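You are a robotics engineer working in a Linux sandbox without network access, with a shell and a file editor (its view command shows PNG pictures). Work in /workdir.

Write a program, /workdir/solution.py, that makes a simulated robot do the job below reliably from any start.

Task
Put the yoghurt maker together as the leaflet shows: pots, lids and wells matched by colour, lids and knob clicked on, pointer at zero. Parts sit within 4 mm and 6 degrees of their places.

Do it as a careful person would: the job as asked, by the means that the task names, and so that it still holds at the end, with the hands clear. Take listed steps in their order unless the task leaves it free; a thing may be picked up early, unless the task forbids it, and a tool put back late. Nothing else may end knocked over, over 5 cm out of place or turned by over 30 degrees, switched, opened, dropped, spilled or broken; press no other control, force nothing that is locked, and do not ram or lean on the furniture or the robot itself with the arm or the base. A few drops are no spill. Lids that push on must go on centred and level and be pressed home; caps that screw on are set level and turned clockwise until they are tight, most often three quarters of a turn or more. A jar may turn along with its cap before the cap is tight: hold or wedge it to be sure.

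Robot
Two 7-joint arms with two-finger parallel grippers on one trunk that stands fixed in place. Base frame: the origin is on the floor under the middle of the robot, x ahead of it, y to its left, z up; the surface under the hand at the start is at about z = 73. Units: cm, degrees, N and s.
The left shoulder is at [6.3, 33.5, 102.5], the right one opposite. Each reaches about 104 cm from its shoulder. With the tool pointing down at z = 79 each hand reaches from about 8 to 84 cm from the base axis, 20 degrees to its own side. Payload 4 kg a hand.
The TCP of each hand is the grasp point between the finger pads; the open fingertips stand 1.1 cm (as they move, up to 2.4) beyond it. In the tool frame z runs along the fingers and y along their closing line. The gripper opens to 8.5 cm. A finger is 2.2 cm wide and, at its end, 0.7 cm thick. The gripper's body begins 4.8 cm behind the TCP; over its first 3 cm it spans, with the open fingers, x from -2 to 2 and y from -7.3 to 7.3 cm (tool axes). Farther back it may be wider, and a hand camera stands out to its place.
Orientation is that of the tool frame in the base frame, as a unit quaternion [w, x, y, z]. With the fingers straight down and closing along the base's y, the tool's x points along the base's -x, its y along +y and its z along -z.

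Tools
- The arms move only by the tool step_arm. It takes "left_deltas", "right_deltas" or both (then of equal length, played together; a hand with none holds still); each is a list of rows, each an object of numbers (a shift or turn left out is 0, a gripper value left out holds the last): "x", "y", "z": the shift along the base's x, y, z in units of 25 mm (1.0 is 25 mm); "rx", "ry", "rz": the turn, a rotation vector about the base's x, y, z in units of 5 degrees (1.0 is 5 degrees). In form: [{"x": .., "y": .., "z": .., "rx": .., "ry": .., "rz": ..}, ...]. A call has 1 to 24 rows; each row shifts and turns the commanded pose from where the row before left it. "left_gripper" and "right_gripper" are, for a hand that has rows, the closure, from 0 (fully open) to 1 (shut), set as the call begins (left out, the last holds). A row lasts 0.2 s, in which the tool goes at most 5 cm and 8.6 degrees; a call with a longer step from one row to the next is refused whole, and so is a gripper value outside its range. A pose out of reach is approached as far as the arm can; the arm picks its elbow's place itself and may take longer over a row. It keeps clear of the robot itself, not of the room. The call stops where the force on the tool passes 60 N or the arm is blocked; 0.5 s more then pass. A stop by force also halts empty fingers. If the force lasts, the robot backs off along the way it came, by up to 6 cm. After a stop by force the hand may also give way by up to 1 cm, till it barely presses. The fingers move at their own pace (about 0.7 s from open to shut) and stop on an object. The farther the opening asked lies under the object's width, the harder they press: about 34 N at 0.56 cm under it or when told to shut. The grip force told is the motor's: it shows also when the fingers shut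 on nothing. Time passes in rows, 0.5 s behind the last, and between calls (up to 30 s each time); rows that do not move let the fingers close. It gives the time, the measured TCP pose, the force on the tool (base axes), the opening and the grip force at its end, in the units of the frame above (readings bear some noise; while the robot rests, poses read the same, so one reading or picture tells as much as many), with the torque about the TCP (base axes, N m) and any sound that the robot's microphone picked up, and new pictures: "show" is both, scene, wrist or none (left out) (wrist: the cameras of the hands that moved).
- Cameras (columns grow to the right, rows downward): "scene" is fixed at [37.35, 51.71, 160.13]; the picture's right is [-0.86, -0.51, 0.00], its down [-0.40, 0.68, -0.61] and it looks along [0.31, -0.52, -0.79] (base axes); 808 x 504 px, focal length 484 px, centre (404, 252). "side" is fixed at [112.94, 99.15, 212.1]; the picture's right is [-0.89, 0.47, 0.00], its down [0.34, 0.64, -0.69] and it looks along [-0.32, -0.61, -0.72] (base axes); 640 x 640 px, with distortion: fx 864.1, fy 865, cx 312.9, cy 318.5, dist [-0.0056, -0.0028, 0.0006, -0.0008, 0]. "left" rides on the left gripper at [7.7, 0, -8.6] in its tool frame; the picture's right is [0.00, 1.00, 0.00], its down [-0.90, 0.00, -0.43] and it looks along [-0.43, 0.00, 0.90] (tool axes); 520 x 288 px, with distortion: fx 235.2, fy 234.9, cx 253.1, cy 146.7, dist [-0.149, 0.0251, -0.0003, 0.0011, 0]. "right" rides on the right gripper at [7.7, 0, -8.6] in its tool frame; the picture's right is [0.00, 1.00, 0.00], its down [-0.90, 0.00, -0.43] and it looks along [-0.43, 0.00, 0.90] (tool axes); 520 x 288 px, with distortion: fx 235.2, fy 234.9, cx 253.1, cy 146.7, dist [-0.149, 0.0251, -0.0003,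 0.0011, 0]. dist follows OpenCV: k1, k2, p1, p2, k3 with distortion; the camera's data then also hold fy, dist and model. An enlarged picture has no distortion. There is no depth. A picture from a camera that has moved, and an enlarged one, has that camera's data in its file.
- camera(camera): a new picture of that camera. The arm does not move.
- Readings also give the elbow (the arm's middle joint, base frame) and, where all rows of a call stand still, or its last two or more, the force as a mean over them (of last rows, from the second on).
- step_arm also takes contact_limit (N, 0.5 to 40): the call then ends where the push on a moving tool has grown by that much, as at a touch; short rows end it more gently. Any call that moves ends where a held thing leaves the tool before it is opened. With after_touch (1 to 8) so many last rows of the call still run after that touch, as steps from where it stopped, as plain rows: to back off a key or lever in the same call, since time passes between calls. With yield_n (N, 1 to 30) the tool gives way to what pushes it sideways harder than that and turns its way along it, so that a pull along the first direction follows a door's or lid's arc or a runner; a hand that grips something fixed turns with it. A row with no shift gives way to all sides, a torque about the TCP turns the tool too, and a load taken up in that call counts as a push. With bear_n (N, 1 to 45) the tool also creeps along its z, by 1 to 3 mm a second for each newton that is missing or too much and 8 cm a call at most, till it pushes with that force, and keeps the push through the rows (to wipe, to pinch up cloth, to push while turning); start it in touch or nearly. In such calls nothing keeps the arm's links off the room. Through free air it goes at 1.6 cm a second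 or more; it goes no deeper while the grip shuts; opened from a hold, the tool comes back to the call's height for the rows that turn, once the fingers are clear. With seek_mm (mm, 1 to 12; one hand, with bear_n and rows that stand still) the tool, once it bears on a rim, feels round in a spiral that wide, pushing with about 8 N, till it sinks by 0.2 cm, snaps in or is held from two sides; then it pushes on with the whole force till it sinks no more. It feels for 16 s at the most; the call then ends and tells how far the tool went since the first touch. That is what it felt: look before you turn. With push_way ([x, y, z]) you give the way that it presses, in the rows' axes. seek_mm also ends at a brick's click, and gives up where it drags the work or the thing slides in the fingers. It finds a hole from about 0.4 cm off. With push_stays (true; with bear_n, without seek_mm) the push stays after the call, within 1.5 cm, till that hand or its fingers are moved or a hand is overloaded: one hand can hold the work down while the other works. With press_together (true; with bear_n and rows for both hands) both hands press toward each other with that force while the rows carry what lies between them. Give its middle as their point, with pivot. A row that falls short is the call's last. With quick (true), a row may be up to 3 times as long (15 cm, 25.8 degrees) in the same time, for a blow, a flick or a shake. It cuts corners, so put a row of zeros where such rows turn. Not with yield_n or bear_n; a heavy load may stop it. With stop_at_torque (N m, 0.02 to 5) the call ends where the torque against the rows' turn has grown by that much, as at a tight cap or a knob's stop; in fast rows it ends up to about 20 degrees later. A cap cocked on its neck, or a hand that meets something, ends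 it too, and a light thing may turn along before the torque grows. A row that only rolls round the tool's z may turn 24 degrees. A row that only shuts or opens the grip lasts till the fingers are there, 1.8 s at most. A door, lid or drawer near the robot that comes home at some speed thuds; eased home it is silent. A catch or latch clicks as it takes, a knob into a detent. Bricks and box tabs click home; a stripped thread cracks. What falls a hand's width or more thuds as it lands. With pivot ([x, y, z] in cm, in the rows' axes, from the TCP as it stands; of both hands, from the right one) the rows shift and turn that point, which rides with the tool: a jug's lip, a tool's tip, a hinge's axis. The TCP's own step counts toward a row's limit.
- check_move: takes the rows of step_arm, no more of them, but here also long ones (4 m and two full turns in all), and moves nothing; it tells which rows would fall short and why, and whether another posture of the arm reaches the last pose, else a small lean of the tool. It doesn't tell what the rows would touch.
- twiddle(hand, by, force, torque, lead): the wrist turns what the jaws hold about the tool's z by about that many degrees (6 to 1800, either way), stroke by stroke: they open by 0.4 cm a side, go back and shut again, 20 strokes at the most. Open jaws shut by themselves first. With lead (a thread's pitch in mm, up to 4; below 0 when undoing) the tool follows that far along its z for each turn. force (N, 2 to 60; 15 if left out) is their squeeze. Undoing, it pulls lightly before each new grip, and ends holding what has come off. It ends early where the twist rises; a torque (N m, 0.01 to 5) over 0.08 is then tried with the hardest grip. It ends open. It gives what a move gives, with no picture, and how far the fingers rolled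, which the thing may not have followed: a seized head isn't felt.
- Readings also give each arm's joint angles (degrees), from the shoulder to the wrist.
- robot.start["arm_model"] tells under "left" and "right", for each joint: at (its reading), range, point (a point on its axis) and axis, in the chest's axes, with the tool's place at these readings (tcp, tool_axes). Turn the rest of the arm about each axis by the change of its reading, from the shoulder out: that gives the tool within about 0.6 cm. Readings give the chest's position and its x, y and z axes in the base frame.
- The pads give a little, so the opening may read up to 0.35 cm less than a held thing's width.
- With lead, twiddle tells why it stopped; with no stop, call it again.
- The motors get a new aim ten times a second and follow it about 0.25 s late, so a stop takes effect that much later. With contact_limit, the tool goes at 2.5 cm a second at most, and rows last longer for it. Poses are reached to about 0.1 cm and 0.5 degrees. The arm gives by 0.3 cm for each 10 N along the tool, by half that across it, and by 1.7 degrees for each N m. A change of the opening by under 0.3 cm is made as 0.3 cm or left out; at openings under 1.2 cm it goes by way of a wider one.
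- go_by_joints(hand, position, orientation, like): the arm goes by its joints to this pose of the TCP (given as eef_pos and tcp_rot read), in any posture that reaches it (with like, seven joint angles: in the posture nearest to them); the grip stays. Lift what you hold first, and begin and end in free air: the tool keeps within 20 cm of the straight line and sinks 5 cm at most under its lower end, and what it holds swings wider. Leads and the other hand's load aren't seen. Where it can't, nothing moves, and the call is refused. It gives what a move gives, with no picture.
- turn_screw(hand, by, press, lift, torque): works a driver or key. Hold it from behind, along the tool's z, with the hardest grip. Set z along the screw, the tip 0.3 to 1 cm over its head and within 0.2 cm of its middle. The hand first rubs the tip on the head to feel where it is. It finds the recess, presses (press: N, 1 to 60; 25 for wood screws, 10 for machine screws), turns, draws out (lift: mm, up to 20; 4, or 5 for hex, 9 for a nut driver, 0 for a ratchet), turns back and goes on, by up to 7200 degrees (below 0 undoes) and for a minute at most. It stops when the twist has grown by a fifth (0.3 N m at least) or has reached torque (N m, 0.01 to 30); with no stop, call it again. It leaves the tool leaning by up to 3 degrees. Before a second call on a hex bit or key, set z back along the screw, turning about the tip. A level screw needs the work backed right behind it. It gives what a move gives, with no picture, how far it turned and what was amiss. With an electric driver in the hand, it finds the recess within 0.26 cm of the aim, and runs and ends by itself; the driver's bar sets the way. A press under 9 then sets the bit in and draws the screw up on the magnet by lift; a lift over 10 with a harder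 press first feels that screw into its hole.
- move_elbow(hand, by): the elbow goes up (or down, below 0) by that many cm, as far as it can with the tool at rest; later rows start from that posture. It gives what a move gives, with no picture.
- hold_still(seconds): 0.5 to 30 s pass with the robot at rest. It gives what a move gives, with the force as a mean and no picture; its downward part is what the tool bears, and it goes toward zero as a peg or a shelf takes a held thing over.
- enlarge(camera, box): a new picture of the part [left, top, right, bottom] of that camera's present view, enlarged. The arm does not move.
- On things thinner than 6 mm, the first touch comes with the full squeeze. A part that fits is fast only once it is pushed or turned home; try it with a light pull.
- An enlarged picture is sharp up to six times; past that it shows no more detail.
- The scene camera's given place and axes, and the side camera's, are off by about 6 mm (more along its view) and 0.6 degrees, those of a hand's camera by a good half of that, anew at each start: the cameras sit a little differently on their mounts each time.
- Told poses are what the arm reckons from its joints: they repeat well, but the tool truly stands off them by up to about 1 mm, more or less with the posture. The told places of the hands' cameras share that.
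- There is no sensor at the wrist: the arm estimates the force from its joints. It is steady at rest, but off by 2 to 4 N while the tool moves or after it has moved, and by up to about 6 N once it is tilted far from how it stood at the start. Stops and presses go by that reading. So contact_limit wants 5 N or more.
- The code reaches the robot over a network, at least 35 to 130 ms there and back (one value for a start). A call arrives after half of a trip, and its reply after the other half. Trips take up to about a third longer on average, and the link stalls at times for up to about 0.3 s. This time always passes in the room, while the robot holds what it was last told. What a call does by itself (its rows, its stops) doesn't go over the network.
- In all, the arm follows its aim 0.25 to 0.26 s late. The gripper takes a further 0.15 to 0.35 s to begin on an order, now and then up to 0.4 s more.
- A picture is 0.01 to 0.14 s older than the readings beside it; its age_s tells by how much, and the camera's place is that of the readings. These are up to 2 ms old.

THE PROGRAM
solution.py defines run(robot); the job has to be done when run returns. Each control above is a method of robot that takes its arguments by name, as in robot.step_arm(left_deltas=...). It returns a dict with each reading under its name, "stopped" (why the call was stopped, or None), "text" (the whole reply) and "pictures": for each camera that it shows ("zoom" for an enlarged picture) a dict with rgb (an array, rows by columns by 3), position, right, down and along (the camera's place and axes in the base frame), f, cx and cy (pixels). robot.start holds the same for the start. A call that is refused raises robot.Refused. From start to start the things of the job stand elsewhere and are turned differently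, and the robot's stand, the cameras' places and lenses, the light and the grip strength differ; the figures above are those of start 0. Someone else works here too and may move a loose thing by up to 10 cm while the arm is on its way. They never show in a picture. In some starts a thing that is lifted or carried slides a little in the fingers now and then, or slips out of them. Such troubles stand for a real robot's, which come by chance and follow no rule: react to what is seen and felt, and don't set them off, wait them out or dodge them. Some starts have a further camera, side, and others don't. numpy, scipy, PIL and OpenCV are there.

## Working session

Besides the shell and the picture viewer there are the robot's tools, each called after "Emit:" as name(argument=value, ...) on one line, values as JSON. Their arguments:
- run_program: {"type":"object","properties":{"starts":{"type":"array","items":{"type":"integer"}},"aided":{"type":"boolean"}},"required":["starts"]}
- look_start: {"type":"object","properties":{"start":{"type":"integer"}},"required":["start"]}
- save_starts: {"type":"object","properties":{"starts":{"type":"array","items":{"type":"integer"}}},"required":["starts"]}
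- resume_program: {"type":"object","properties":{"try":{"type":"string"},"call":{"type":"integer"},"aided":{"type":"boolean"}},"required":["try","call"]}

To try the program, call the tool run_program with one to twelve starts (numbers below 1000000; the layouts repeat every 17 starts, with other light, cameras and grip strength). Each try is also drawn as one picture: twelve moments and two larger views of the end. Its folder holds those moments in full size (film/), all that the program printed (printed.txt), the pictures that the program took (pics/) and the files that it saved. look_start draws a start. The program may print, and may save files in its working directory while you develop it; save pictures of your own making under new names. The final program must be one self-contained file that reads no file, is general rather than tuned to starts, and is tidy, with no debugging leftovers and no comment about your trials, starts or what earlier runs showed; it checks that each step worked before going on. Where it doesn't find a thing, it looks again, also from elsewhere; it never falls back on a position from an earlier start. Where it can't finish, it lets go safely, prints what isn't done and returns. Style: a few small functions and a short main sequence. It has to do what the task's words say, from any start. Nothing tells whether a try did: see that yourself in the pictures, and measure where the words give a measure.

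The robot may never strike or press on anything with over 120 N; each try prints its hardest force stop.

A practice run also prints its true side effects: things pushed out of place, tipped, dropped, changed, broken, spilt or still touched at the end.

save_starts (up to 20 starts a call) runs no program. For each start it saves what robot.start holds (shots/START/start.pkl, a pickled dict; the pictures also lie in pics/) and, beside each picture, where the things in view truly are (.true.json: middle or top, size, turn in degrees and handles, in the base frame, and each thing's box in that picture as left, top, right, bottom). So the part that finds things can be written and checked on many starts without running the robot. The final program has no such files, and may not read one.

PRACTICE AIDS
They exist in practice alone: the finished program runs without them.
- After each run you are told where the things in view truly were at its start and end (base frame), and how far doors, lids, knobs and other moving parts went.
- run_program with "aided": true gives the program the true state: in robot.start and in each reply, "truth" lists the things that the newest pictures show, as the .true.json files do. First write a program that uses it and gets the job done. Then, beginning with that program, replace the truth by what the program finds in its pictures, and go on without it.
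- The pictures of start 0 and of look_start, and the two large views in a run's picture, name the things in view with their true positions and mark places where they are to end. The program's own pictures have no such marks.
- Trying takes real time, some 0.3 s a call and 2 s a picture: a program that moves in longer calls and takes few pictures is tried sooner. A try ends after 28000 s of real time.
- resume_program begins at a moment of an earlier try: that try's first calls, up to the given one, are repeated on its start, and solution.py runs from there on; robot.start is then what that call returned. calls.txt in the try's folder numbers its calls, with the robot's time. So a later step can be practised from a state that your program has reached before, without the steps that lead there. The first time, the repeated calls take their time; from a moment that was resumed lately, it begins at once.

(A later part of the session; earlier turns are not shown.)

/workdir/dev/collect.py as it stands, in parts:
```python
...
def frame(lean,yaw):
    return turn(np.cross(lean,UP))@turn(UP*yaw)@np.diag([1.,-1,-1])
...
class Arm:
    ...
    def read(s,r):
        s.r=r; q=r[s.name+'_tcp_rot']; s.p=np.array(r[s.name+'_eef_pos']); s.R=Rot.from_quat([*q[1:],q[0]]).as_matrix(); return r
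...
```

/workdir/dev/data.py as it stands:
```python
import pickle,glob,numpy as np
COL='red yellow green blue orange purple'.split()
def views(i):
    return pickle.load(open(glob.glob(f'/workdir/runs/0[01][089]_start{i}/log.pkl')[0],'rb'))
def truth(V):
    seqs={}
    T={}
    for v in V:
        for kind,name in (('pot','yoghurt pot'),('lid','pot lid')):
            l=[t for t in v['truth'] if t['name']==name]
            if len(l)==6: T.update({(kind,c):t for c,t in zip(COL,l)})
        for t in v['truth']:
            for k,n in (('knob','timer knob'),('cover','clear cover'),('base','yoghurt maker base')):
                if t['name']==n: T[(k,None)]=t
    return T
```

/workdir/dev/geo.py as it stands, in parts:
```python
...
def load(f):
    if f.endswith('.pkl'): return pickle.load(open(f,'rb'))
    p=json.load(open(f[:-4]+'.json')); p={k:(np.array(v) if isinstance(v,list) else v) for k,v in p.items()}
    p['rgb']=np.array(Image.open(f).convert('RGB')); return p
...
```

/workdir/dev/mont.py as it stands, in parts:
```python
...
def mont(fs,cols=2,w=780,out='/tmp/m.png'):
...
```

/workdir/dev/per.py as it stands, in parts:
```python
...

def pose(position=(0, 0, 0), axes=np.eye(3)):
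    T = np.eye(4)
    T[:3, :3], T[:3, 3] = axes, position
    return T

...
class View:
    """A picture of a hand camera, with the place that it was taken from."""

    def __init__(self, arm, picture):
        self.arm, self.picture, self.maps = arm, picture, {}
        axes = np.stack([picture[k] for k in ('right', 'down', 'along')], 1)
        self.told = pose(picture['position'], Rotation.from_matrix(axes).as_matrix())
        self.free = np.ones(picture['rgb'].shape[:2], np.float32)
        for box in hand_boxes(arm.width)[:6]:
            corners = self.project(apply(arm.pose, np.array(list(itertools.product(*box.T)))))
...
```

```bash
cd /workdir && cat > /tmp/t.py <<'E'
import sys; sys.path.insert(0,'/workdir/dev')
from data import *; from mont import mont
ims=[];im2=[]
for i in (0,2,4,7,8,10,12,13,14,15):
    V=views(i)
    ims+=[v['rgb'] for v in V if v['tag'][0]=='timer knob'][:2]
for i in (0,2,4,6,10,12):
    V=views(i)
    im2+=[v['rgb'] for v in V if v['tag'][0]=='clear cover'][:2]
print([x.shape for x in ims[:3]+im2[:3]])
mont(ims,5,300,'/tmp/m.png'); mont(im2,3,520,'/tmp/m2.png')
E
python /tmp/t.py
```

```text
[(289, 520, 3), (289, 520, 3), (289, 520, 3), (289, 520, 3), (289, 520, 3), (289, 520, 3)]
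```

View /tmp/m.png

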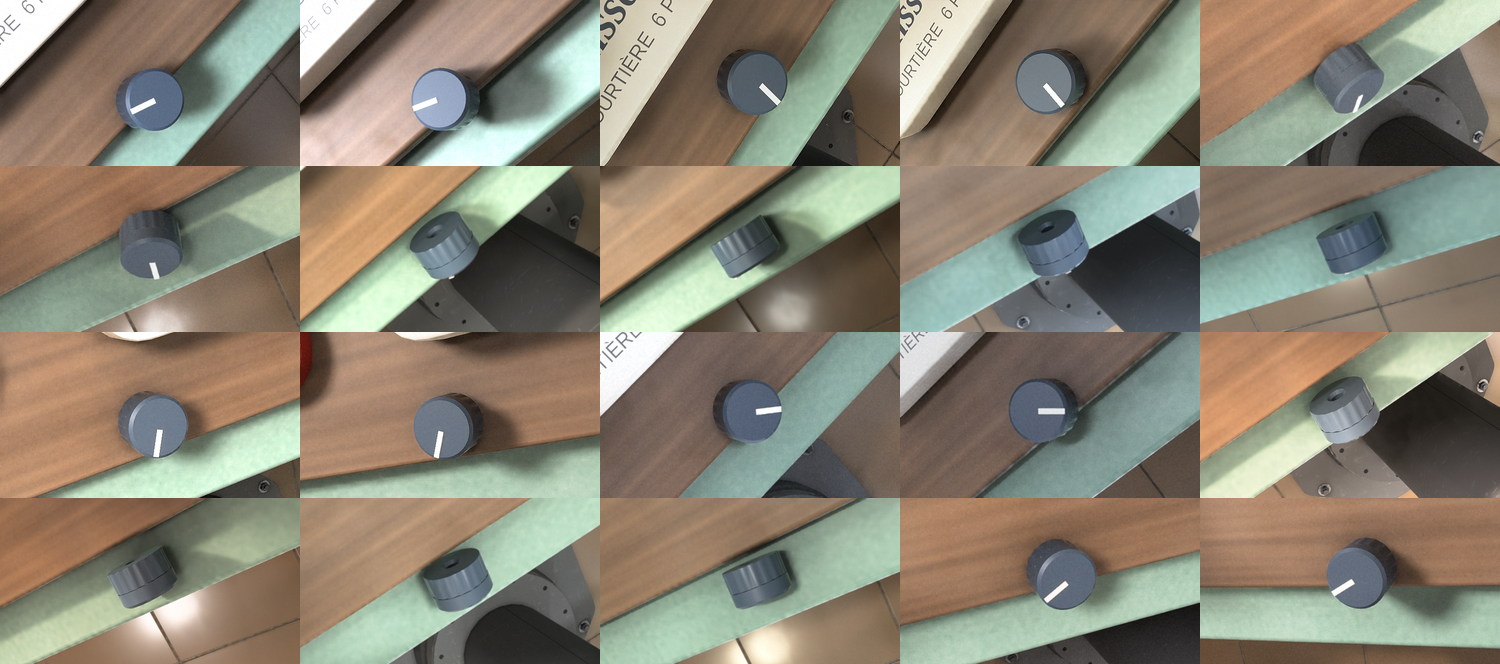

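View /tmp/m2.png

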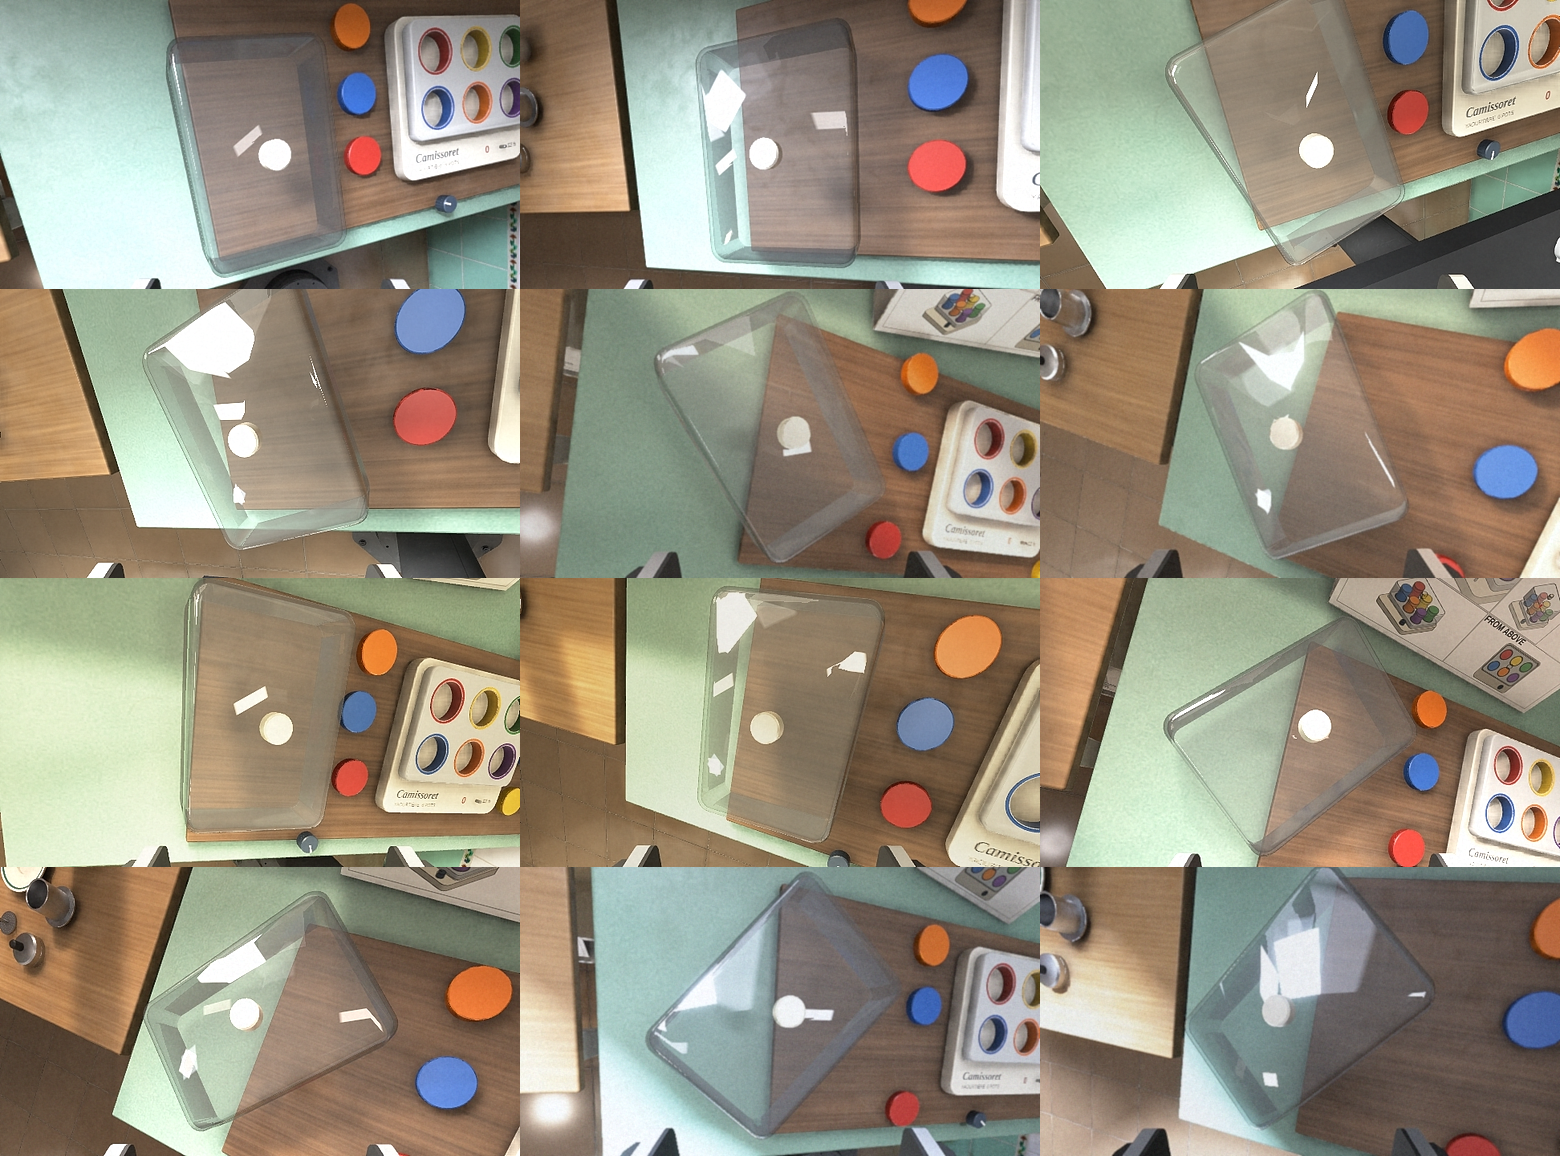

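```bash
cd /workdir && ls runs/00[346]*/*.pkl | tr '\n' ' ' && cat > /tmp/t.py <<'E'
import sys,glob; sys.path.insert(0,'/workdir/dev')
from data import *; from mont import mont; from geo import load
ims=[load(f)['rgb'] for f in sorted(glob.glob('/workdir/runs/00[46]*/*.pkl'))][:12]
for i,key in ((8,79.0),(13,74.7),(0,67.9),(10,54.9)):
    V=views(i)
    ims+=[v['rgb'] for v in V if not isinstance(v['tag'],str) and v['tag'][1][0]==key][:2]
mont(ims,4,390,'/tmp/m.png')
E
python /tmp/t.py
```

```text
runs/003_start13/a2_zoom.pkl runs/003_start13/a_left.pkl runs/003_start13/b2_zoom.pkl runs/003_start13/b_left.pkl runs/003_start13/c2_zoom.pkl runs/003_start13/c_left.pkl runs/003_start13/d_left.pkl runs/003_start13/e_left.pkl runs/003_start13/f_zoom.pkl runs/003_start13/g_zoom.pkl runs/003_start13/h_zoom.pkl runs/003_start13/i_right.pkl runs/004_start3/a_zoom.pkl runs/004_start3/b_zoom.pkl runs/004_start3/c_zoom.pkl runs/004_start3/d_zoom.pkl runs/004_start3/e_zoom.pkl runs/004_start3/f_zoom.pkl runs/004_start3/g_zoom.pkl runs/004_start3/h_zoom.pkl runs/004_start3/i_zoom.pkl runs/006_start3/a_zoom.pkl runs/006_start3/b_zoom.pkl runs/006_start3/c_zoom.pkl runs/006_start3/d_zoom.pkl runs/006_start3/e_zoom.pkl runs/006_start3/f_zoom.pkl runs/006_start3/g_zoom.pkl runs/006_start3/h_left.pkl runs/006_start3/i_left.pkl 
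```

View /tmp/m.png

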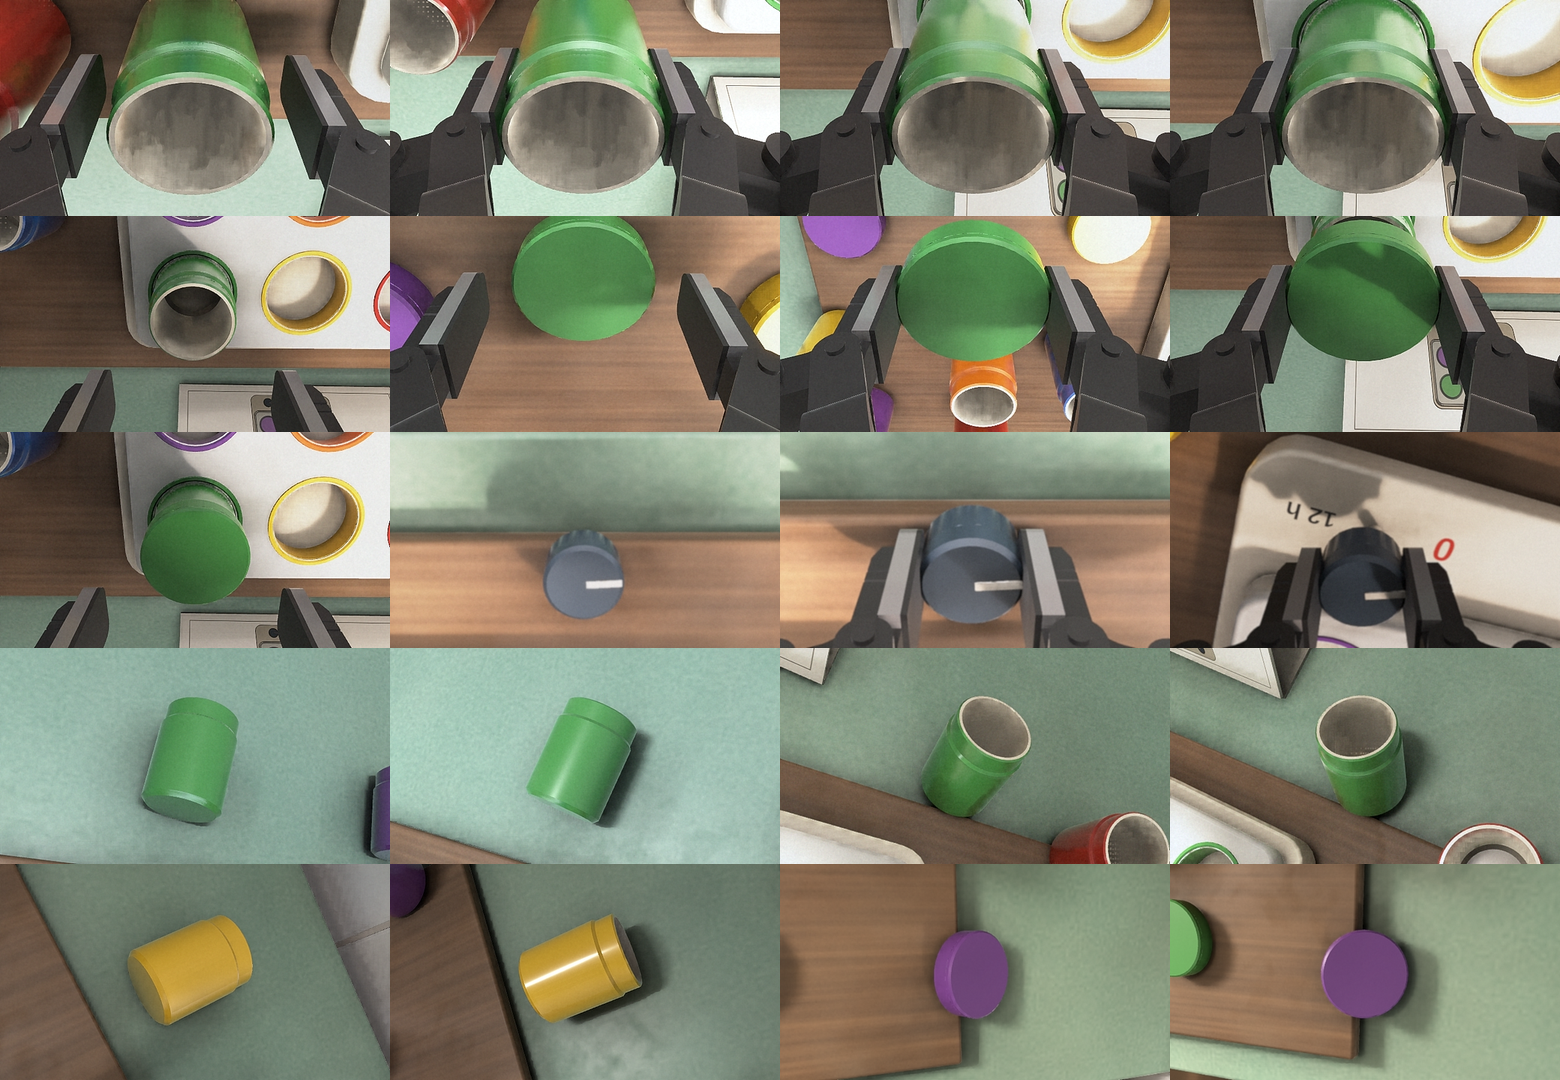

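```bash
cd /workdir && mkdir -p src && cat > src/a_head.py <<'E'
"""Puts the yoghurt maker together: pots and lids row by row, then the timer knob, then the clear cover.

Lengths are cm and angles degrees. A pose is a 4 x 4 matrix in the robot's base frame. A part's own z runs from its
foot to its top, and the knob's own x runs along its pointer. The maker's own frame lies in the middle of its tray.
"""
import itertools

import cv2
import numpy as np
from scipy import ndimage, spatial
from scipy.spatial.transform import Rotation

UP = np.array([0.0, 0.0, 1.0])
TABLE, BOARD, TRAY = 73.0, 74.5, 79.0
WELLS = {'green': (3.9, -8, 0), 'yellow': (3.9, 0, 0), 'red': (3.9, 8, 0),
         'purple': (-3.9, -8, 0), 'orange': (-3.9, 0, 0), 'blue': (-3.9, 8, 0)}
WELL_RIM = 3.15
# Radius and half height. The cover counts as its handle, with a shell hanging under it.
SIZES = {'pot': (2.6, 3.4), 'lid': (2.85, .7), 'knob': (1.5, .95), 'cover': (1.6, .8)}
SHELL = np.array([[-8.75, -12.65, -9.6], [8.75, 12.65, -1.1]])
# Hue, its tolerance, and the saturations at which the colour begins and is certain.
PAINTS = {'red': (3, 11, .25, .6), 'orange': (25, 9, .45, .72), 'yellow': (50, 13, .25, .6),
          'green': (115, 24, .24, .45), 'blue': (217, 25, .25, .5), 'purple': (283, 30, .15, .4)}


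class Setback(Exception):
    """A step didn't work out; the part is to be looked for and tried again."""


# ---------------------------------------------------------------- geometry

def unit(v):
    return v / np.maximum(np.linalg.norm(v, axis=-1, keepdims=True), 1e-9)


def angle(a, b):
    return np.degrees(np.arccos(np.clip(np.sum(unit(a) * unit(b), -1), -1, 1)))


def heading(degrees):
    a = np.radians(degrees)
    return np.stack([np.cos(a), np.sin(a), 0 * a], -1)


def bearing(v):
    return np.degrees(np.arctan2(v[..., 1], v[..., 0]))


def wrap(degrees):
    return (degrees + 180) % 360 - 180


def turn(degrees):
    return Rotation.from_rotvec(degrees, degrees=True).as_matrix()


def swing(a, b):
    """The least rotation that takes direction a to direction b."""
    return turn(unit(np.cross(a, b) + [1e-8, 0, 0]) * angle(a, b))


def pose(position=(0, 0, 0), axes=np.eye(3)):
    T = np.eye(4)
    T[:3, :3], T[:3, 3] = axes, position
    return T


def apply(T, points):
    return points @ T[:3, :3].T + T[:3, 3]


def local(T, points):
    return (points - T[:3, 3]) @ T[:3, :3]


def lattice(*axes):
    return np.stack(np.meshgrid(*axes, indexing='ij'), -1).reshape(-1, len(axes))


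def finger_reach(width):
    """How far the fingertips stand beyond the TCP."""
    return np.interp(width, [3, 5.7, 7.5, 8.5], [2.4, 1.95, 1.5, 1.1])


def hand_boxes(width):
    """The hand as boxes (two opposite corners each) in the tool frame; the first six are the fingers."""
    tip, gap = finger_reach(width), width / 2
    finger = [((-1.1, gap, tip - .7), (1.1, gap + .7, tip)), ((-1.1, gap, tip - 4), (1.1, gap + 1.35, tip - .7)),
              ((-1.5, gap, -9.4), (1.5, gap + 3.2, tip - 4.2))]
    body = [((-2, -7, -9.4), (2, 7, -7)), ((-2, -4.3, -10), (2, 4.3, -4.8)), ((-3.6, -3.6, -32), (3.6, 3.6, -10)),
            ((-5.5, -1.5, -12), (-3, 1.5, -8.5)), ((3.5, -1.4, -12.5), (9.8, 1.4, -8.5)),
            ((3.5, -5, -16.6), (7.7, 5, -14))]
    return np.array([np.array(box) * [1, side, 1] for box in finger for side in (1, -1)] + body)


E
cat > src/b_see.py <<'E'
# ---------------------------------------------------------------- seeing

FLAT, AXIAL, FREE = np.eye(6)[[0, 1, 5]], np.eye(6)[:5], np.eye(6)
GRID = lattice(np.arange(25, 100, .5), np.arange(-75, 75, .5), [0]).reshape(150, 300, 3)


def likeness(rgb, paint):
    """How much each pixel looks like the paint, from 0 to about 1."""
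    hue, saturation, value = cv2.split(cv2.cvtColor(rgb, cv2.COLOR_RGB2HSV))
    if paint in PAINTS:
        centre, tolerance, weak, strong = PAINTS[paint]
        return np.exp(-(wrap(hue - centre) / tolerance) ** 4 / 2) * np.clip((saturation - weak) / (strong - weak), 0, 1.3)
    if paint == 'slate':
        blueness = (rgb[..., 2] - rgb[..., :2].max(2)) / (value + .1)
        return np.clip(.4 + 8 * blueness, 0, 1) * np.clip((.55 - saturation) * 10, 0, 1) * np.clip((.85 - value) * 5, 0, 1)
    if paint == 'white':
        return np.clip(2 * rgb.min(2) - .7, 0, 1.3)
    return 1 - rgb.min(2) if paint == 'dark' else 5 * np.log(rgb + .1)


class View:
    """A picture of a hand camera, with the place that it was taken from."""

    def __init__(self, arm, picture):
        self.arm, self.picture, self.maps = arm, picture, {}
        axes = np.stack([picture[key] for key in ('right', 'down', 'along')], 1)
        self.told = pose(picture['position'], Rotation.from_matrix(axes).as_matrix())
        fingers = np.zeros(picture['rgb'].shape[:2], np.uint8)
        for box in hand_boxes(arm.width)[:6]:
            corners = self.project(apply(arm.pose, lattice(*box.T)))
            cv2.fillConvexPoly(fingers, cv2.convexHull(np.clip(corners, -5000, 5000).astype(np.int32)), 1)
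        self.hidden = cv2.dilate(fingers, np.ones((7, 7))) > 0

    @property
    def pose(self):
        return self.told @ self.arm.mount

    def project(self, points):
        p, seen = self.picture, local(self.pose, points)
        x, y = np.moveaxis(seen[..., :2] / np.maximum(seen[..., 2:], .1), -1, 0)
        k1, k2, p1, p2, k3 = p.get('dist', np.zeros(5))
        r2 = x * x + y * y
        scale = 1 + r2 * (k1 + r2 * (k2 + r2 * k3))
        x, y = x * scale + 2 * p1 * x * y + p2 * (r2 + 2 * x * x), y * scale + p1 * (r2 + 2 * y * y) + 2 * p2 * x * y
        return np.stack([p['f'] * x + p['cx'], p.get('fy', p['f']) * y + p['cy']], -1) - .5

    def sample(self, paint, points):
        """The likeness to the paint at these points; nan where they are out of sight."""
        key = (paint, *self.arm.white)
        if key not in self.maps:
            rgb = cv2.GaussianBlur((self.picture['rgb'] / 255 / self.arm.white).astype(np.float32), (0, 0), .7)
            self.maps[key] = likeness(rgb, paint).astype(np.float32)
            self.maps[key][self.hidden] = np.nan
        at = self.project(points).astype(np.float32).reshape(len(points), -1, 2)
        values = cv2.remap(self.maps[key], at, None, cv2.INTER_LINEAR, borderValue=(np.nan,) * 3)
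        return values.reshape(points.shape[:-1] + self.maps[key].shape[2:])


def across(T, eye, points, tangents, outward):
    """Outline points given in a thing's own frame, and their outward normals as seen from the eye."""
    normals = unit(np.cross(tangents, points - eye))
    return apply(T, points), normals * np.sign(np.sum(normals * outward, 1))[:, None] @ T[:3, :3].T


def wells_outline(T, eye):
    radial = np.tile(heading(np.arange(0, 360, 15.0)), (6, 1))
    points = np.repeat(list(WELLS.values()), 24, 0) + WELL_RIM * radial
    return across(T, local(T, eye), points, np.cross(UP, radial), radial)


def round_outline(kind, T, eye):
    """Where the paint of a round part ends: its silhouette, but the near rim of a pot's mouth."""
    (radius, half), eye = SIZES[kind], local(T, eye)
    radial = heading(np.arange(0, 360, 7.5))
    near, pieces = radial @ eye > radius, []
    for end in (1, -1):
        mouth = kind == 'pot' and end > 0
        arc = radial[near if mouth or end * eye[2] < half else ~near]
        outward = 0 * arc + UP if mouth else arc + .1 * end * UP
        pieces.append((arc * (radius - .1 * (kind == 'pot')) + end * half * UP, np.cross(UP, arc), outward))
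    if near.any():
        sides = heading(bearing(eye) + np.degrees(np.arccos(radius / np.hypot(*eye[:2]))) * np.array([1, -1]))
        levels = np.linspace(-.7, .55, int(3 * half)) * half
        sides = np.repeat(sides, len(levels), 0)
        pieces.append((sides * radius + np.tile(levels, 2)[:, None] * UP, 0 * sides + UP, sides))
    return across(T, eye, *map(np.vstack, zip(*pieces)))


def find_edges(view, paint, points, normals, reach):
    """Looks across the expected outline; gives the points in sight, how far off the edge lies and how clear it is."""
    offsets = np.linspace(-1.5, 1.5, 31) * reach
    profile = view.sample(paint, points[:, None] + offsets[:, None] * normals[:, None])
    step = np.array([1, 2, 3, 3, 2, 0, -2, -3, -3, -2, -1]) / 11
    drop = ndimage.correlate1d(profile, step, axis=1, mode='nearest')
    drop = np.linalg.norm(drop, axis=2) if drop.ndim > 2 else drop
    seen, drop = np.isfinite(drop[:, 15]), np.nan_to_num(drop)
    best = 5 + np.argmax((drop * (1 - .4 * (offsets / reach) ** 2))[:, 5:-5], 1)
    before, peak, after = (drop[np.arange(len(best)), best + k] for k in (-1, 0, 1))
    shift = np.clip((after - before) / np.maximum(4 * peak - 2 * before - 2 * after, 1e-6), -.5, .5)
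    return points[seen], normals[seen], (offsets[best] + shift * reach / 10)[seen], np.clip(peak, 0, 1)[seen]


def nudge(T, step):
    """The pose shifted and turned (by radians) in its own axes."""
    return T @ pose(step[:3], Rotation.from_rotvec(step[3:]).as_matrix())


def slopes(T, points, normals):
    normals = normals @ T[:3, :3]
    return np.hstack([normals, np.cross(local(T, points), normals)])


def fit(T, outline, paint, views, reaches, basis, calibrate=False):
    """Moves a pose within the basis till its outline lies on the pictures' edges; gives it and the match, 0 to 1."""
    for reach in reaches:
        found = []
        for view in views:
            points, normals, offset, clear = find_edges(view, paint, *outline(T, view.pose[:3, 3]), reach)
            rows = np.hstack([slopes(T, points, normals) @ basis.T, -calibrate * slopes(view.pose, points, normals)])
            found.append((rows, offset, clear))
        rows, offset, clear = map(np.concatenate, zip(*found))
        if len(rows) < 12:
            return T, 0.0
        step = np.zeros(rows.shape[1])
        for scale in (1, .5, .3, .3):
            weighted = rows.T * (clear / (1 + ((offset - rows @ step) / (scale * reach)) ** 2)) ** 2
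            step = np.linalg.solve(weighted @ rows + .1 * np.eye(len(step)), weighted @ offset)
        T = nudge(T, step[:-6] @ basis)
        views[0].arm.mount = nudge(views[0].arm.mount, step[-6:])
    return T, float(np.mean(clear * (np.abs(offset - rows @ step) < reach / 2)))


def mean_seen(values, axis=0, doubt=.5):
    return np.nansum(values, axis) / (np.isfinite(values).sum(axis) + doubt)


def overhead(views, paint, z):
    """The paint as if seen from above on a plane at this height."""
    return mean_seen(np.array([view.sample(paint, GRID + z * UP) for view in views]))


def find_maker(views):
    """Searches the pictures for the six coloured wells; gives the maker's pose and the match."""
    ring = np.abs(np.hypot(*np.mgrid[-9:10, -9:10]) / 2 - 2.75) < .5
    kernel = ring / ring.sum() - ~ring / (~ring).sum()
    rings = {paint: np.maximum(cv2.filter2D(overhead(views, paint, TRAY), -1, kernel), 0) ** .5 for paint in WELLS}
    best = (0, 0, 0)
    for yaw in range(-180, 180, 4):
        match = sum(np.roll(rings[paint], np.round(-2 * turn(yaw * UP) @ well)[:2].astype(int), (0, 1))
                    for paint, well in WELLS.items())
        best = max(best, (match.max(), match.argmax(), yaw))
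    T = pose(GRID.reshape(-1, 3)[best[1]] + TRAY * UP, turn(best[2] * UP))
    return fit(T, wells_outline, 'dark', views, (1, .8, .6, .6), FLAT)


def calibrate(arm, maker, views):
    """Learns from the tray how the arm's camera sits and tints; gives the maker's pose and the match."""
    maker, match = fit(maker, wells_outline, 'dark', views, (1, .8, .6, .4, .3, .2, .2, .2), FLAT, calibrate=True)
    blank = apply(maker, lattice([-.5, 0, .5], np.arange(-10, 10.1, .5), [0]))
    colours = np.vstack([cv2.remap(view.picture['rgb'], view.project(blank).astype(np.float32)[None], None, 1)[0]
                         for view in views])
    colours = colours[(colours.min(1) > 60) & (colours.max(1) < 250)]
    if len(colours) > 30:
        arm.white = np.median(colours / colours.mean(1, keepdims=True), 0)
    return maker, match


def contrast(part, T, views, shifts=np.zeros((1, 3))):
    """How much more of its paint shows inside the part's outline than outside, at each shift of the pose."""
    depths, gains = np.array([-.8, -.4, -.15, .15, .3]) * part.radius, []
    for view in views:
        points, normals = part.outline(T, view.pose[:3, 3])
        probes = points[::2, None] + depths[:, None] * normals[::2, None]
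        gains.append(view.sample(part.paint, shifts[:, None, None] + probes) @ np.array([2, 2, 2, -3, -3]) / 6)
    return mean_seen(np.hstack(gains), 1, doubt=15)


def candidates(part, views):
    """Poses in which the part may lie, each with its score, best first."""
    levels = np.array([75, 77.5, 80, 83.5])
    volume = ndimage.gaussian_filter([overhead(views, part.paint, z) for z in levels], (0, 2, 2))
    peaks = np.argwhere((volume == ndimage.maximum_filter(volume, (3, 9, 9))) & (volume > .12))
    axes = [UP] + list(heading(np.arange(0, 360 if part.kind == 'pot' else 180, 30))) + [-UP] * (part.kind == 'pot')
    shifts = lattice([-.6, -.3, 0, .3, .6], [-.6, -.3, 0, .3, .6], [-.4, 0, .4]) * part.radius
    guesses = []
    for level, row, column in sorted(peaks, key=lambda peak: -volume[tuple(peak)])[:6]:
        seed = GRID[row, column] + levels[level] * UP
        near = [view for view in views if np.isfinite(view.sample(part.paint, seed[None]))]
        for axis in axes if near else []:
            scores = contrast(part, pose(seed, swing(UP, axis)), near, shifts)
            guesses.append((scores.max(), pose(seed + shifts[scores.argmax()], swing(UP, axis)), near))
    found = []
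    for _, T, near in sorted(guesses, key=lambda guess: -guess[0])[:6]:
        T, match = fit(T, part.outline, part.paint, near, np.array([.5, .4, .3, .3, .25, .25]) * part.radius, AXIAL)
        found.append((np.sqrt(match * max(contrast(part, T, near)[0], 0)), T))
    return sorted(found, key=lambda candidate: -candidate[0])


class Part:
    def __init__(self, kind, paint, seat=(0,0,0), yaw=0):
        self.kind, self.paint = kind, paint
        self.radius, self.half = SIZES[kind]

    def outline(self, T, eye):
        return round_outline(self.kind, T, eye)
E
cat > dev/off.py <<'E'
import sys,pickle,importlib,types,glob; sys.path.insert(0,'/workdir/dev')
import numpy as np
from data import views as rawviews
S=types.ModuleType('S'); 
src=''.join(open(f).read() for f in sorted(glob.glob('/workdir/src/[a-y]_*.py')))
open('/tmp/S.py','w').write(src); sys.path.insert(0,'/tmp'); import S; from S import *
TRUTH=pickle.load(open('/workdir/dev/truth.pkl','rb'))
class FA:
    def __init__(s): s.mount=np.eye(4); s.white=np.ones(3)
def mk(arms,v):
    a=arms[v['hand']]; a.pose=pose(v['P'],v['R']); a.width=v['w']; w=View(a,v); w.tag=v['tag']; w.hand=v['hand']; return w
def prep(i):
    arms={'left':FA(),'right':FA()}; V=[mk(arms,v) for v in rawviews(i)]
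    B=np.array(TRUTH[i][('base',None)]['centre'])+[2.3,0,2.3]; res=[]
    for h,a in arms.items():
        m,match=calibrate(a,pose(B+[.3,.3,0]),[v for v in V if v.hand==h and v.tag in('survey','base')]); res.append((m[:3,3]-B,bearing(m[:3,0]),match,a.mount[:3,3]))
    return arms,V,res
def tcentre(i,k):
    t=TRUTH[i][k]; c=np.array(t['centre'])
    return c+[0,0,4.4] if k[0]=='cover' else c
E
cat > /tmp/t.py <<'E'
import sys,time; sys.path.insert(0,'/workdir/dev')
from off import *
np.set_printoptions(precision=2,suppress=True,linewidth=200)
from multiprocessing import Pool
def go(i):
    t0=time.process_time(); arms,V,res=prep(i); sv=[v for v in V if v.tag=='survey']; out=[]; s=''
    for k,t in TRUTH[i].items():
        if k[0]=='base': continue
        p=Part(k[0],k[1] or {'knob':'slate','cover':'white'}[k[0]]); c=tcentre(i,k)
        C=candidates(p,sv)
        good=[(sc,T) for sc,T in C if np.linalg.norm(T[:3,3]-c)<1.2]; bad=[(sc,T) for sc,T in C if np.linalg.norm(T[:3,3]-c)>=1.2]
        g=good[0][0] if good else 0; b=bad[0][0] if bad else 0
        e=np.linalg.norm(C[0][1][:3,3]-c) if C else 99; tl=angle(C[0][1][:3,2],UP) if C else 0
        out.append((k[0],g,b,e,abs(tl-t['tilt'])))
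        if g<b+.1 or g<.4 or abs(tl-t['tilt'])>12: s+=f"  {k} c={c} good {g:.2f} bad {b:.2f} {bad[0][1][:3,3] if bad else ''} tilt {tl:.0f}/{t['tilt']}\n"
    print(i,'%.0fs'%(time.process_time()-t0),[ (r[0][:2].round(2).tolist(),round(r[1],2)) for r in res],'\n'+s,end='',flush=True)
    return out
O=sum(Pool(2).map(go,range(17)),[])
for k in SIZES:
    a=np.array([o[1:] for o in O if o[0]==k]); print(k,np.percentile(a,[0,10,50,90,100],axis=0).T)
E
python /tmp/t.py
```

```text
0 17s [([-0.07, 0.09], np.float64(-0.03)), ([0.02, 0.09], np.float64(0.06))] 
  ('pot', 'green') c=[ 86.8 -31.1  76.4] good 0.52 bad 0.45 [ 58.02 -38.38  72.82] tilt 5/0
  ('pot', 'blue') c=[ 66.5 -29.5  77.9] good 0.00 bad 0.43 [68.25  9.92 72.94] tilt 172/0
  ('pot', 'purple') c=[ 80.9 -46.6  77.9] good 0.00 bad 0.85 [ 55.19 -52.65  73.67] tilt 137/0
  ('lid', 'red') c=[59.4  9.7 75.2] good 0.60 bad 0.65 [ 78.25 -34.66  76.45] tilt 63/0
  ('lid', 'blue') c=[68.3  9.7 75.2] good 0.67 bad 0.41 [ 66.27 -29.36  76.49] tilt 12/0
  ('cover', None) c=[61.7 26.8 84.1] good 0.00 bad 0.21 [61.82 -5.49 78.64] tilt 39/0
  ('knob', None) c=[48.8 -6.1 75.4] good 0.38 bad 0.00  tilt 17/0
15 11s [([0.11, -0.13], np.float64(-0.07)), ([0.01, -0.14], np.float64(-0.2))] 
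  ('pot', 'green') c=[65.2 -8.5 77.9] good 0.00 bad 0.54 [ 38.75 -20.02  77.97] tilt 8/0
  ('pot', 'blue') c=[51.5 -9.5 77.9] good 0.00 bad 0.51 [53.45 29.26 72.89] tilt 169/0
  ('pot', 'purple') c=[ 65.3 -26.5  77.9] good 0.00 bad 0.80 [ 40.25 -29.64  73.56] tilt 145/0
  ('lid', 'red') c=[44.4 29.7 75.2] good 0.67 bad 0.59 [ 74.12 -19.25  75.98] tilt 10/0
  ('lid', 'yellow') c=[41.5 -9.5 75.2] good 0.00 bad 0.78 [ 51.53 -29.58  76.52] tilt 53/0
  ('lid', 'green') c=[ 39.  -20.1  75.2] good 0.67 bad 0.62 [ 39.7  -19.96  76.46] tilt 4/0
  ('lid', 'blue') c=[53.3 29.7 75.2] good 0.80 bad 0.00  tilt 13/0
  ('lid', 'orange') c=[57.6 37.6 75.2] good 0.00 bad 0.44 [ 51.36 -17.94  76.24] tilt 38/0
  ('cover', None) c=[49.7 51.8 84.1] good 0.00 bad 0.26 [42.69 -1.13 77.32] tilt 37/0
  ('knob', None) c=[34.6 29.7 75.4] good 0.43 bad 0.38 [33.79 29.54 74.45] tilt 88/0multiprocessing.pool.RemoteTraceback: 
"""
Traceback (most recent call last):
  File "/tmp/t.py", line 10, in go
    C=candidates(p,sv)
  File "/tmp/S.py", line 285, in candidates
    scores = contrast(part, pose(seed, swing(UP, axis)), near, shifts)
  File "/tmp/S.py", line 269, in contrast
    gains.append(view.sample(part.paint, shifts[:, None, None] + probes) @ np.array([2, 2, 2, -3, -3]) / 6)
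                 ~~~~~~~~~~~^^^^^^^^^^^^^^^^^^^^^^^^^^^^^^^^^^^^^^^^^^^^
  File "/tmp/S.py", line 150, in sample
    values = cv2.remap(self.maps[key], at, None, cv2.INTER_LINEAR, borderValue=(np.nan,) * 3)
cv2.error: OpenCV(4.12.0) /io/opencv/modules/imgproc/src/imgwarp.cpp:1703: error: (-215:Assertion failed) !_map1.empty() in function 'remap'

"""

The above exception was the direct cause of the following exception:

Traceback (most recent call last):
  File "/tmp/t.py", line 18, in <module>
    O=sum(Pool(2).map(go,range(17)),[])
          ~~~~~~~~~~~^^^^^^^^^^^^^^
cv2.error: OpenCV(4.12.0) /io/opencv/modules/imgproc/src/imgwarp.cpp:1703: error: (-215:Assertion failed) !_map1.empty() in function 'remap'
```

```bash
cd /workdir && cat > /tmp/t2.py <<'E'
import sys,time; sys.path.insert(0,'/workdir/dev')
from off import *; from mont import mont
arms,V,res=prep(15); sv=[v for v in V if v.tag=='survey']
ims=[v.picture['rgb'] for v in sv]
for paint in ('green','purple'):
    for v in sv[:4]:
        v.sample(paint,np.zeros((1,3))); m=v.maps[(paint,*v.arm.white)]; ims.append(np.dstack([np.nan_to_num(m,nan=.3).clip(0,1)*255]*3).astype('u1'))
mont(ims,4,420)
E
python /tmp/t2.py
```

```text
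(no output)
```

View /tmp/m.png

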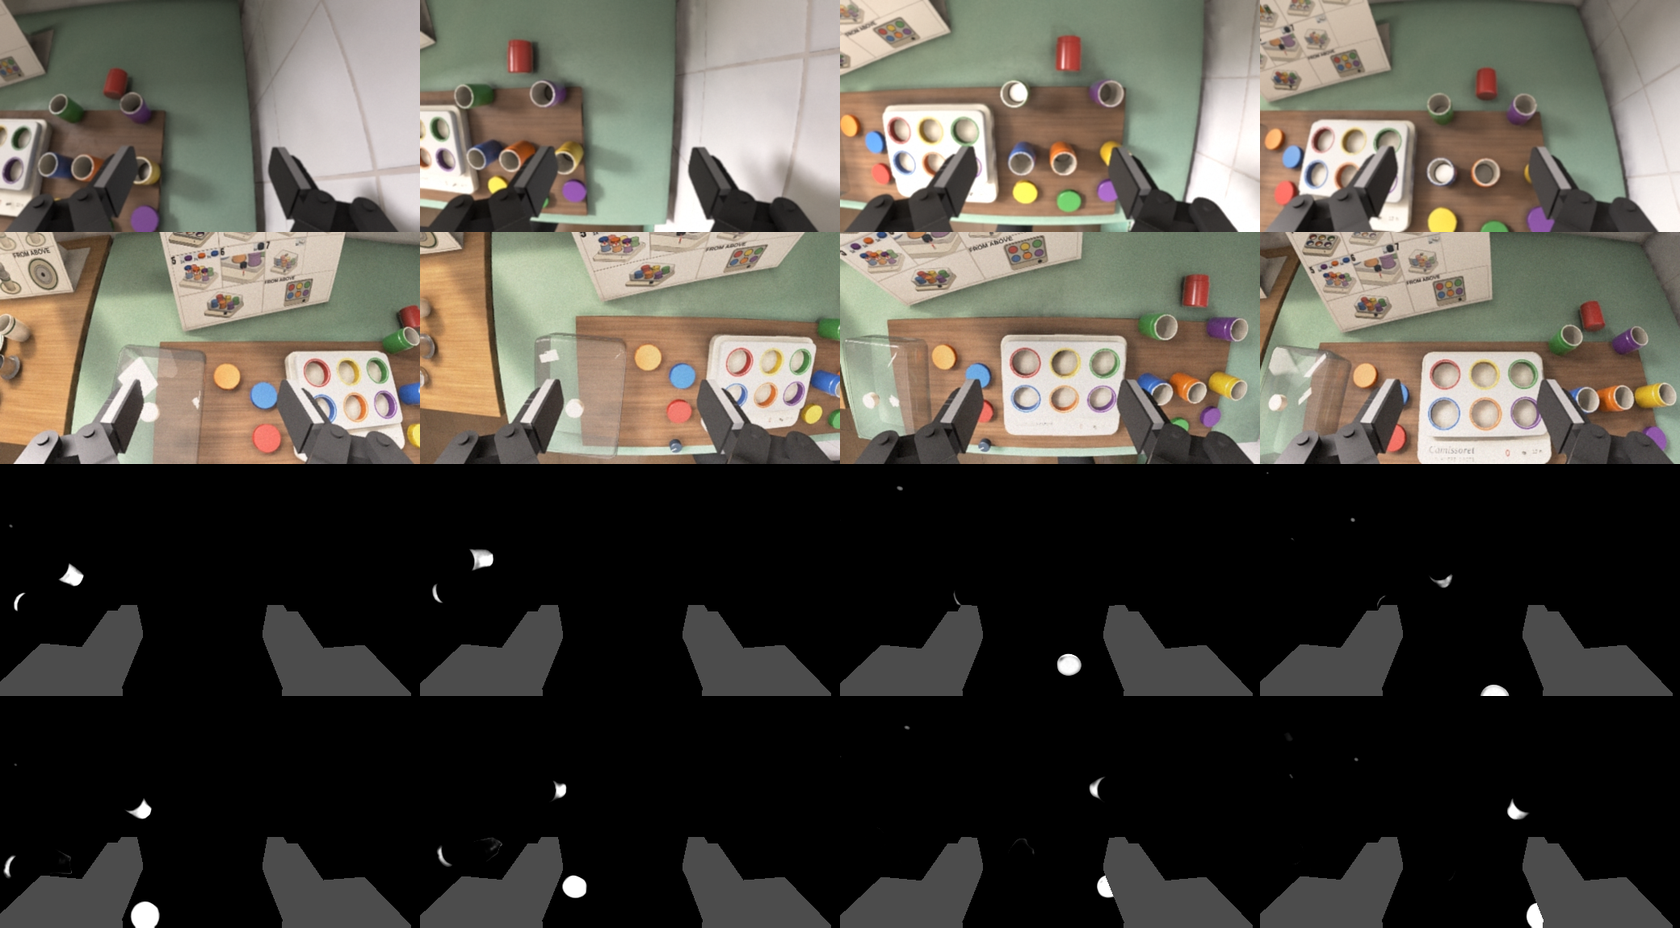

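```bash
cd /workdir && python - <<'E'
s=open('src/b_see.py').read()
a=s.index('def contrast('); b=s.index('class Part:')
s=s[:a]+'''def overlap(part, centres, axes, views):
    """For each centre and axis: how well the part's painted shape covers that paint in the pictures, 0 to 1."""
    window = lattice(*[np.linspace(-1.7, 1.7, 16) * part.radius] * 2, [0])
    both, either = 0, 20
    for view in views:
        facing = swing(UP, view.pose[:3, 3] - centres.mean(0))
        paint = np.minimum(view.sample(part.paint, centres[:, None] + window @ facing.T), 1)
        tilted = axes @ facing
        way, cos = heading(bearing(tilted)), tilted[:, 2:]
        along, aside, end = way @ window.T, np.cross(UP, way) @ window.T, part.half * np.sqrt(np.abs(1 - cos ** 2))
        bulge = np.sqrt(np.maximum(part.radius ** 2 - aside ** 2, 0))
        shape = (bulge > 0) & (np.abs(along) < end + np.abs(cos) * bulge)
        if part.kind == 'pot':
            shape &= np.abs(along - end) > cos * bulge
        shape, seen, paint = shape.T.astype(np.float32), np.isfinite(paint), np.nan_to_num(paint)
        both, either = both + paint @ shape, either + paint @ (1 - shape) + seen @ shape
    return both / either


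def lowest(part, centre, axis):
    return centre[..., 2] - part.half * np.abs(axis[..., 2]) - part.radius * np.hypot(axis[..., 0], axis[..., 1])


def candidates(part, views):
    """Poses in which the part may lie, each with its score, best first."""
    cover, level = part.kind == 'cover', BOARD + part.half
    levels = BOARD - SHELL[0, 2] + np.array([-1.5, -.7, 0, 4.5]) if cover else level + np.arange(-1.5, 7, .75)
    blur = ndimage.gaussian_filter(overhead(views, part.paint, levels[2]), part.radius)
    peaks = np.argwhere((blur == ndimage.maximum_filter(blur, 9)) & (blur > .04))
    around = heading(np.arange(0, 360, 30))
    axes = UP[None] if cover else unit(np.vstack([UP, -UP, around, around[::2] + 2 * UP]))
    shifts = lattice(*[np.linspace(-1, 1, 7) * part.radius] * 2, levels)
    found = []
    for row, column in sorted(peaks, key=lambda peak: -blur[tuple(peak)])[:part.seeds]:
        centres = GRID[row, column] + shifts
        near = [view for view in views if np.isfinite(view.sample(part.paint, centres[::20])).any()]
        scores = overlap(part, centres, axes, near) * (lowest(part, centres[:, None], axes) > TABLE - .5)
        for axis in np.argsort(-scores.max(0))[:3]:
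            found.append((scores[:, axis].max(), pose(centres[scores[:, axis].argmax()], swing(UP, axes[axis])), near))
    found, guesses = [], sorted(found, key=lambda guess: -guess[0])[:5]
    for _, T, near in guesses:
        reaches = np.array([.4, .3, .3, .25, .25]) * part.radius
        T, match = fit(T, part.outline, part.paint, near, reaches, FREE[:3] if cover else AXIAL)
        found.append((overlap(part, T[None, :3, 3], T[None, :3, 2], near).item(), T))
    return sorted(found, key=lambda candidate: -candidate[0])


'''+s[b:]
s=s.replace("self.kind, self.paint = kind, paint","self.kind, self.paint = kind, paint; self.seeds=6 if paint in PAINTS else 40")
s=s.replace("cv2.remap(self.maps[key], at, None, cv2.INTER_LINEAR, borderValue=(np.nan,) * 3)","cv2.remap(self.maps[key], at, None, cv2.INTER_LINEAR, borderValue=(np.nan,) * 3)")
open('src/b_see.py','w').write(s)
E
sed -i 's/if g<b+.1 or g<.4 or/if g<b+.1 or g<.3 or/; s/round(r\[1\],2))/float(round(r[1],2)))/' /tmp/t.py; export OMP_NUM_THREADS=1; python /tmp/t.py
```

```text
0 24s [([-0.07, 0.09], -0.03), ([0.02, 0.09], 0.06)] 
  ('pot', 'green') c=[ 86.8 -31.1  76.4] good 0.62 bad 0.60 [ 57.05 -38.28  77.11] tilt 5/0
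  ('pot', 'blue') c=[ 66.5 -29.5  77.9] good 0.54 bad 0.49 [67.62  9.01 77.04] tilt 4/0
  ('pot', 'orange') c=[ 68.7 -38.1  77.9] good 0.61 bad 0.55 [77.54  9.3  77.14] tilt 1/0
  ('pot', 'purple') c=[ 80.9 -46.6  77.9] good 0.62 bad 0.66 [ 56.61 -51.3   77.06] tilt 37/0
  ('lid', 'red') c=[59.4  9.7 75.2] good 0.56 bad 0.63 [ 78.4  -35.11  75.75] tilt 30/0
  ('lid', 'blue') c=[68.3  9.7 75.2] good 0.56 bad 0.42 [ 65.81 -29.35  75.98] tilt 15/0
  ('cover', None) c=[61.7 26.8 84.1] good 0.00 bad 0.37 [ 39.06 -53.3   83.98] tilt 0/0
  ('knob', None) c=[48.8 -6.1 75.4] good 0.45 bad 0.38 [36.43 -5.43 81.53] tilt 41/0
15 27s [([0.11, -0.13], -0.07), ([0.01, -0.14], -0.2)] 
  ('pot', 'green') c=[65.2 -8.5 77.9] good 0.60 bad 0.68 [ 38.75 -19.99  77.98] tilt 8/0
  ('pot', 'blue') c=[51.5 -9.5 77.9] good 0.49 bad 0.68 [53.24 29.36 77.56] tilt 8/0
  ('pot', 'purple') c=[ 65.3 -26.5  77.9] good 0.61 bad 0.68 [ 41.15 -29.62  77.6 ] tilt 11/0
  ('lid', 'red') c=[44.4 29.7 75.2] good 0.67 bad 0.66 [ 74.12 -19.26  75.98] tilt 4/0
  ('lid', 'yellow') c=[41.5 -9.5 75.2] good 0.65 bad 0.61 [ 51.34 -29.9   76.03] tilt 6/0
  ('lid', 'green') c=[ 39.  -20.1  75.2] good 0.68 bad 0.53 [65.74 -9.12 75.78] tilt 14/0
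  ('lid', 'blue') c=[53.3 29.7 75.2] good 0.76 bad 0.42 [51.69 -9.12 76.82] tilt 13/0
  ('lid', 'orange') c=[57.6 37.6 75.2] good 0.00 bad 0.41 [ 51.65 -17.26  76.22] tilt 88/0
  ('lid', 'purple') c=[ 41.6 -29.9  75.2] good 0.85 bad 0.42 [ 64.88 -26.65  76.28] tilt 171/0
  ('cover', None) c=[49.7 51.8 84.1] good 0.36 bad 0.42 [52.03 65.04 82.61] tilt 0/0
  ('knob', None) c=[34.6 29.7 75.4] good 0.63 bad 0.44 [ 41.88 -31.46  75.24] tilt 98/0multiprocessing.pool.RemoteTraceback: 
"""
Traceback (most recent call last):
  File "/tmp/t.py", line 10, in go
    C=candidates(p,sv)
  File "/tmp/S.py", line 305, in candidates
    T, match = fit(T, part.outline, part.paint, near, reaches, FREE[:3] if cover else AXIAL)
               ~~~^^^^^^^^^^^^^^^^^^^^^^^^^^^^^^^^^^^^^^^^^^^^^^^^^^^^^^^^^^^^^^^^^^^^^^^^^^
  File "/tmp/S.py", line 213, in fit
    points, normals, offset, clear = find_edges(view, paint, *outline(T, view.pose[:3, 3]), reach)
                                     ~~~~~~~~~~^^^^^^^^^^^^^^^^^^^^^^^^^^^^^^^^^^^^^^^^^^^^^^^^^^^
  File "/tmp/S.py", line 187, in find_edges
    profile = view.sample(paint, points[:, None] + offsets[:, None] * normals[:, None])
  File "/tmp/S.py", line 149, in sample
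    at = self.project(points).astype(np.float32).reshape(len(points), -1, 2)
ValueError: cannot reshape array of size 0 into shape (0,newaxis,2)
"""

The above exception was the direct cause of the following exception:

Traceback (most recent call last):
  File "/tmp/t.py", line 18, in <module>
    O=sum(Pool(2).map(go,range(17)),[])
          ~~~~~~~~~~~^^^^^^^^^^^^^^
ValueError: cannot reshape array of size 0 into shape (0,newaxis,2)
```

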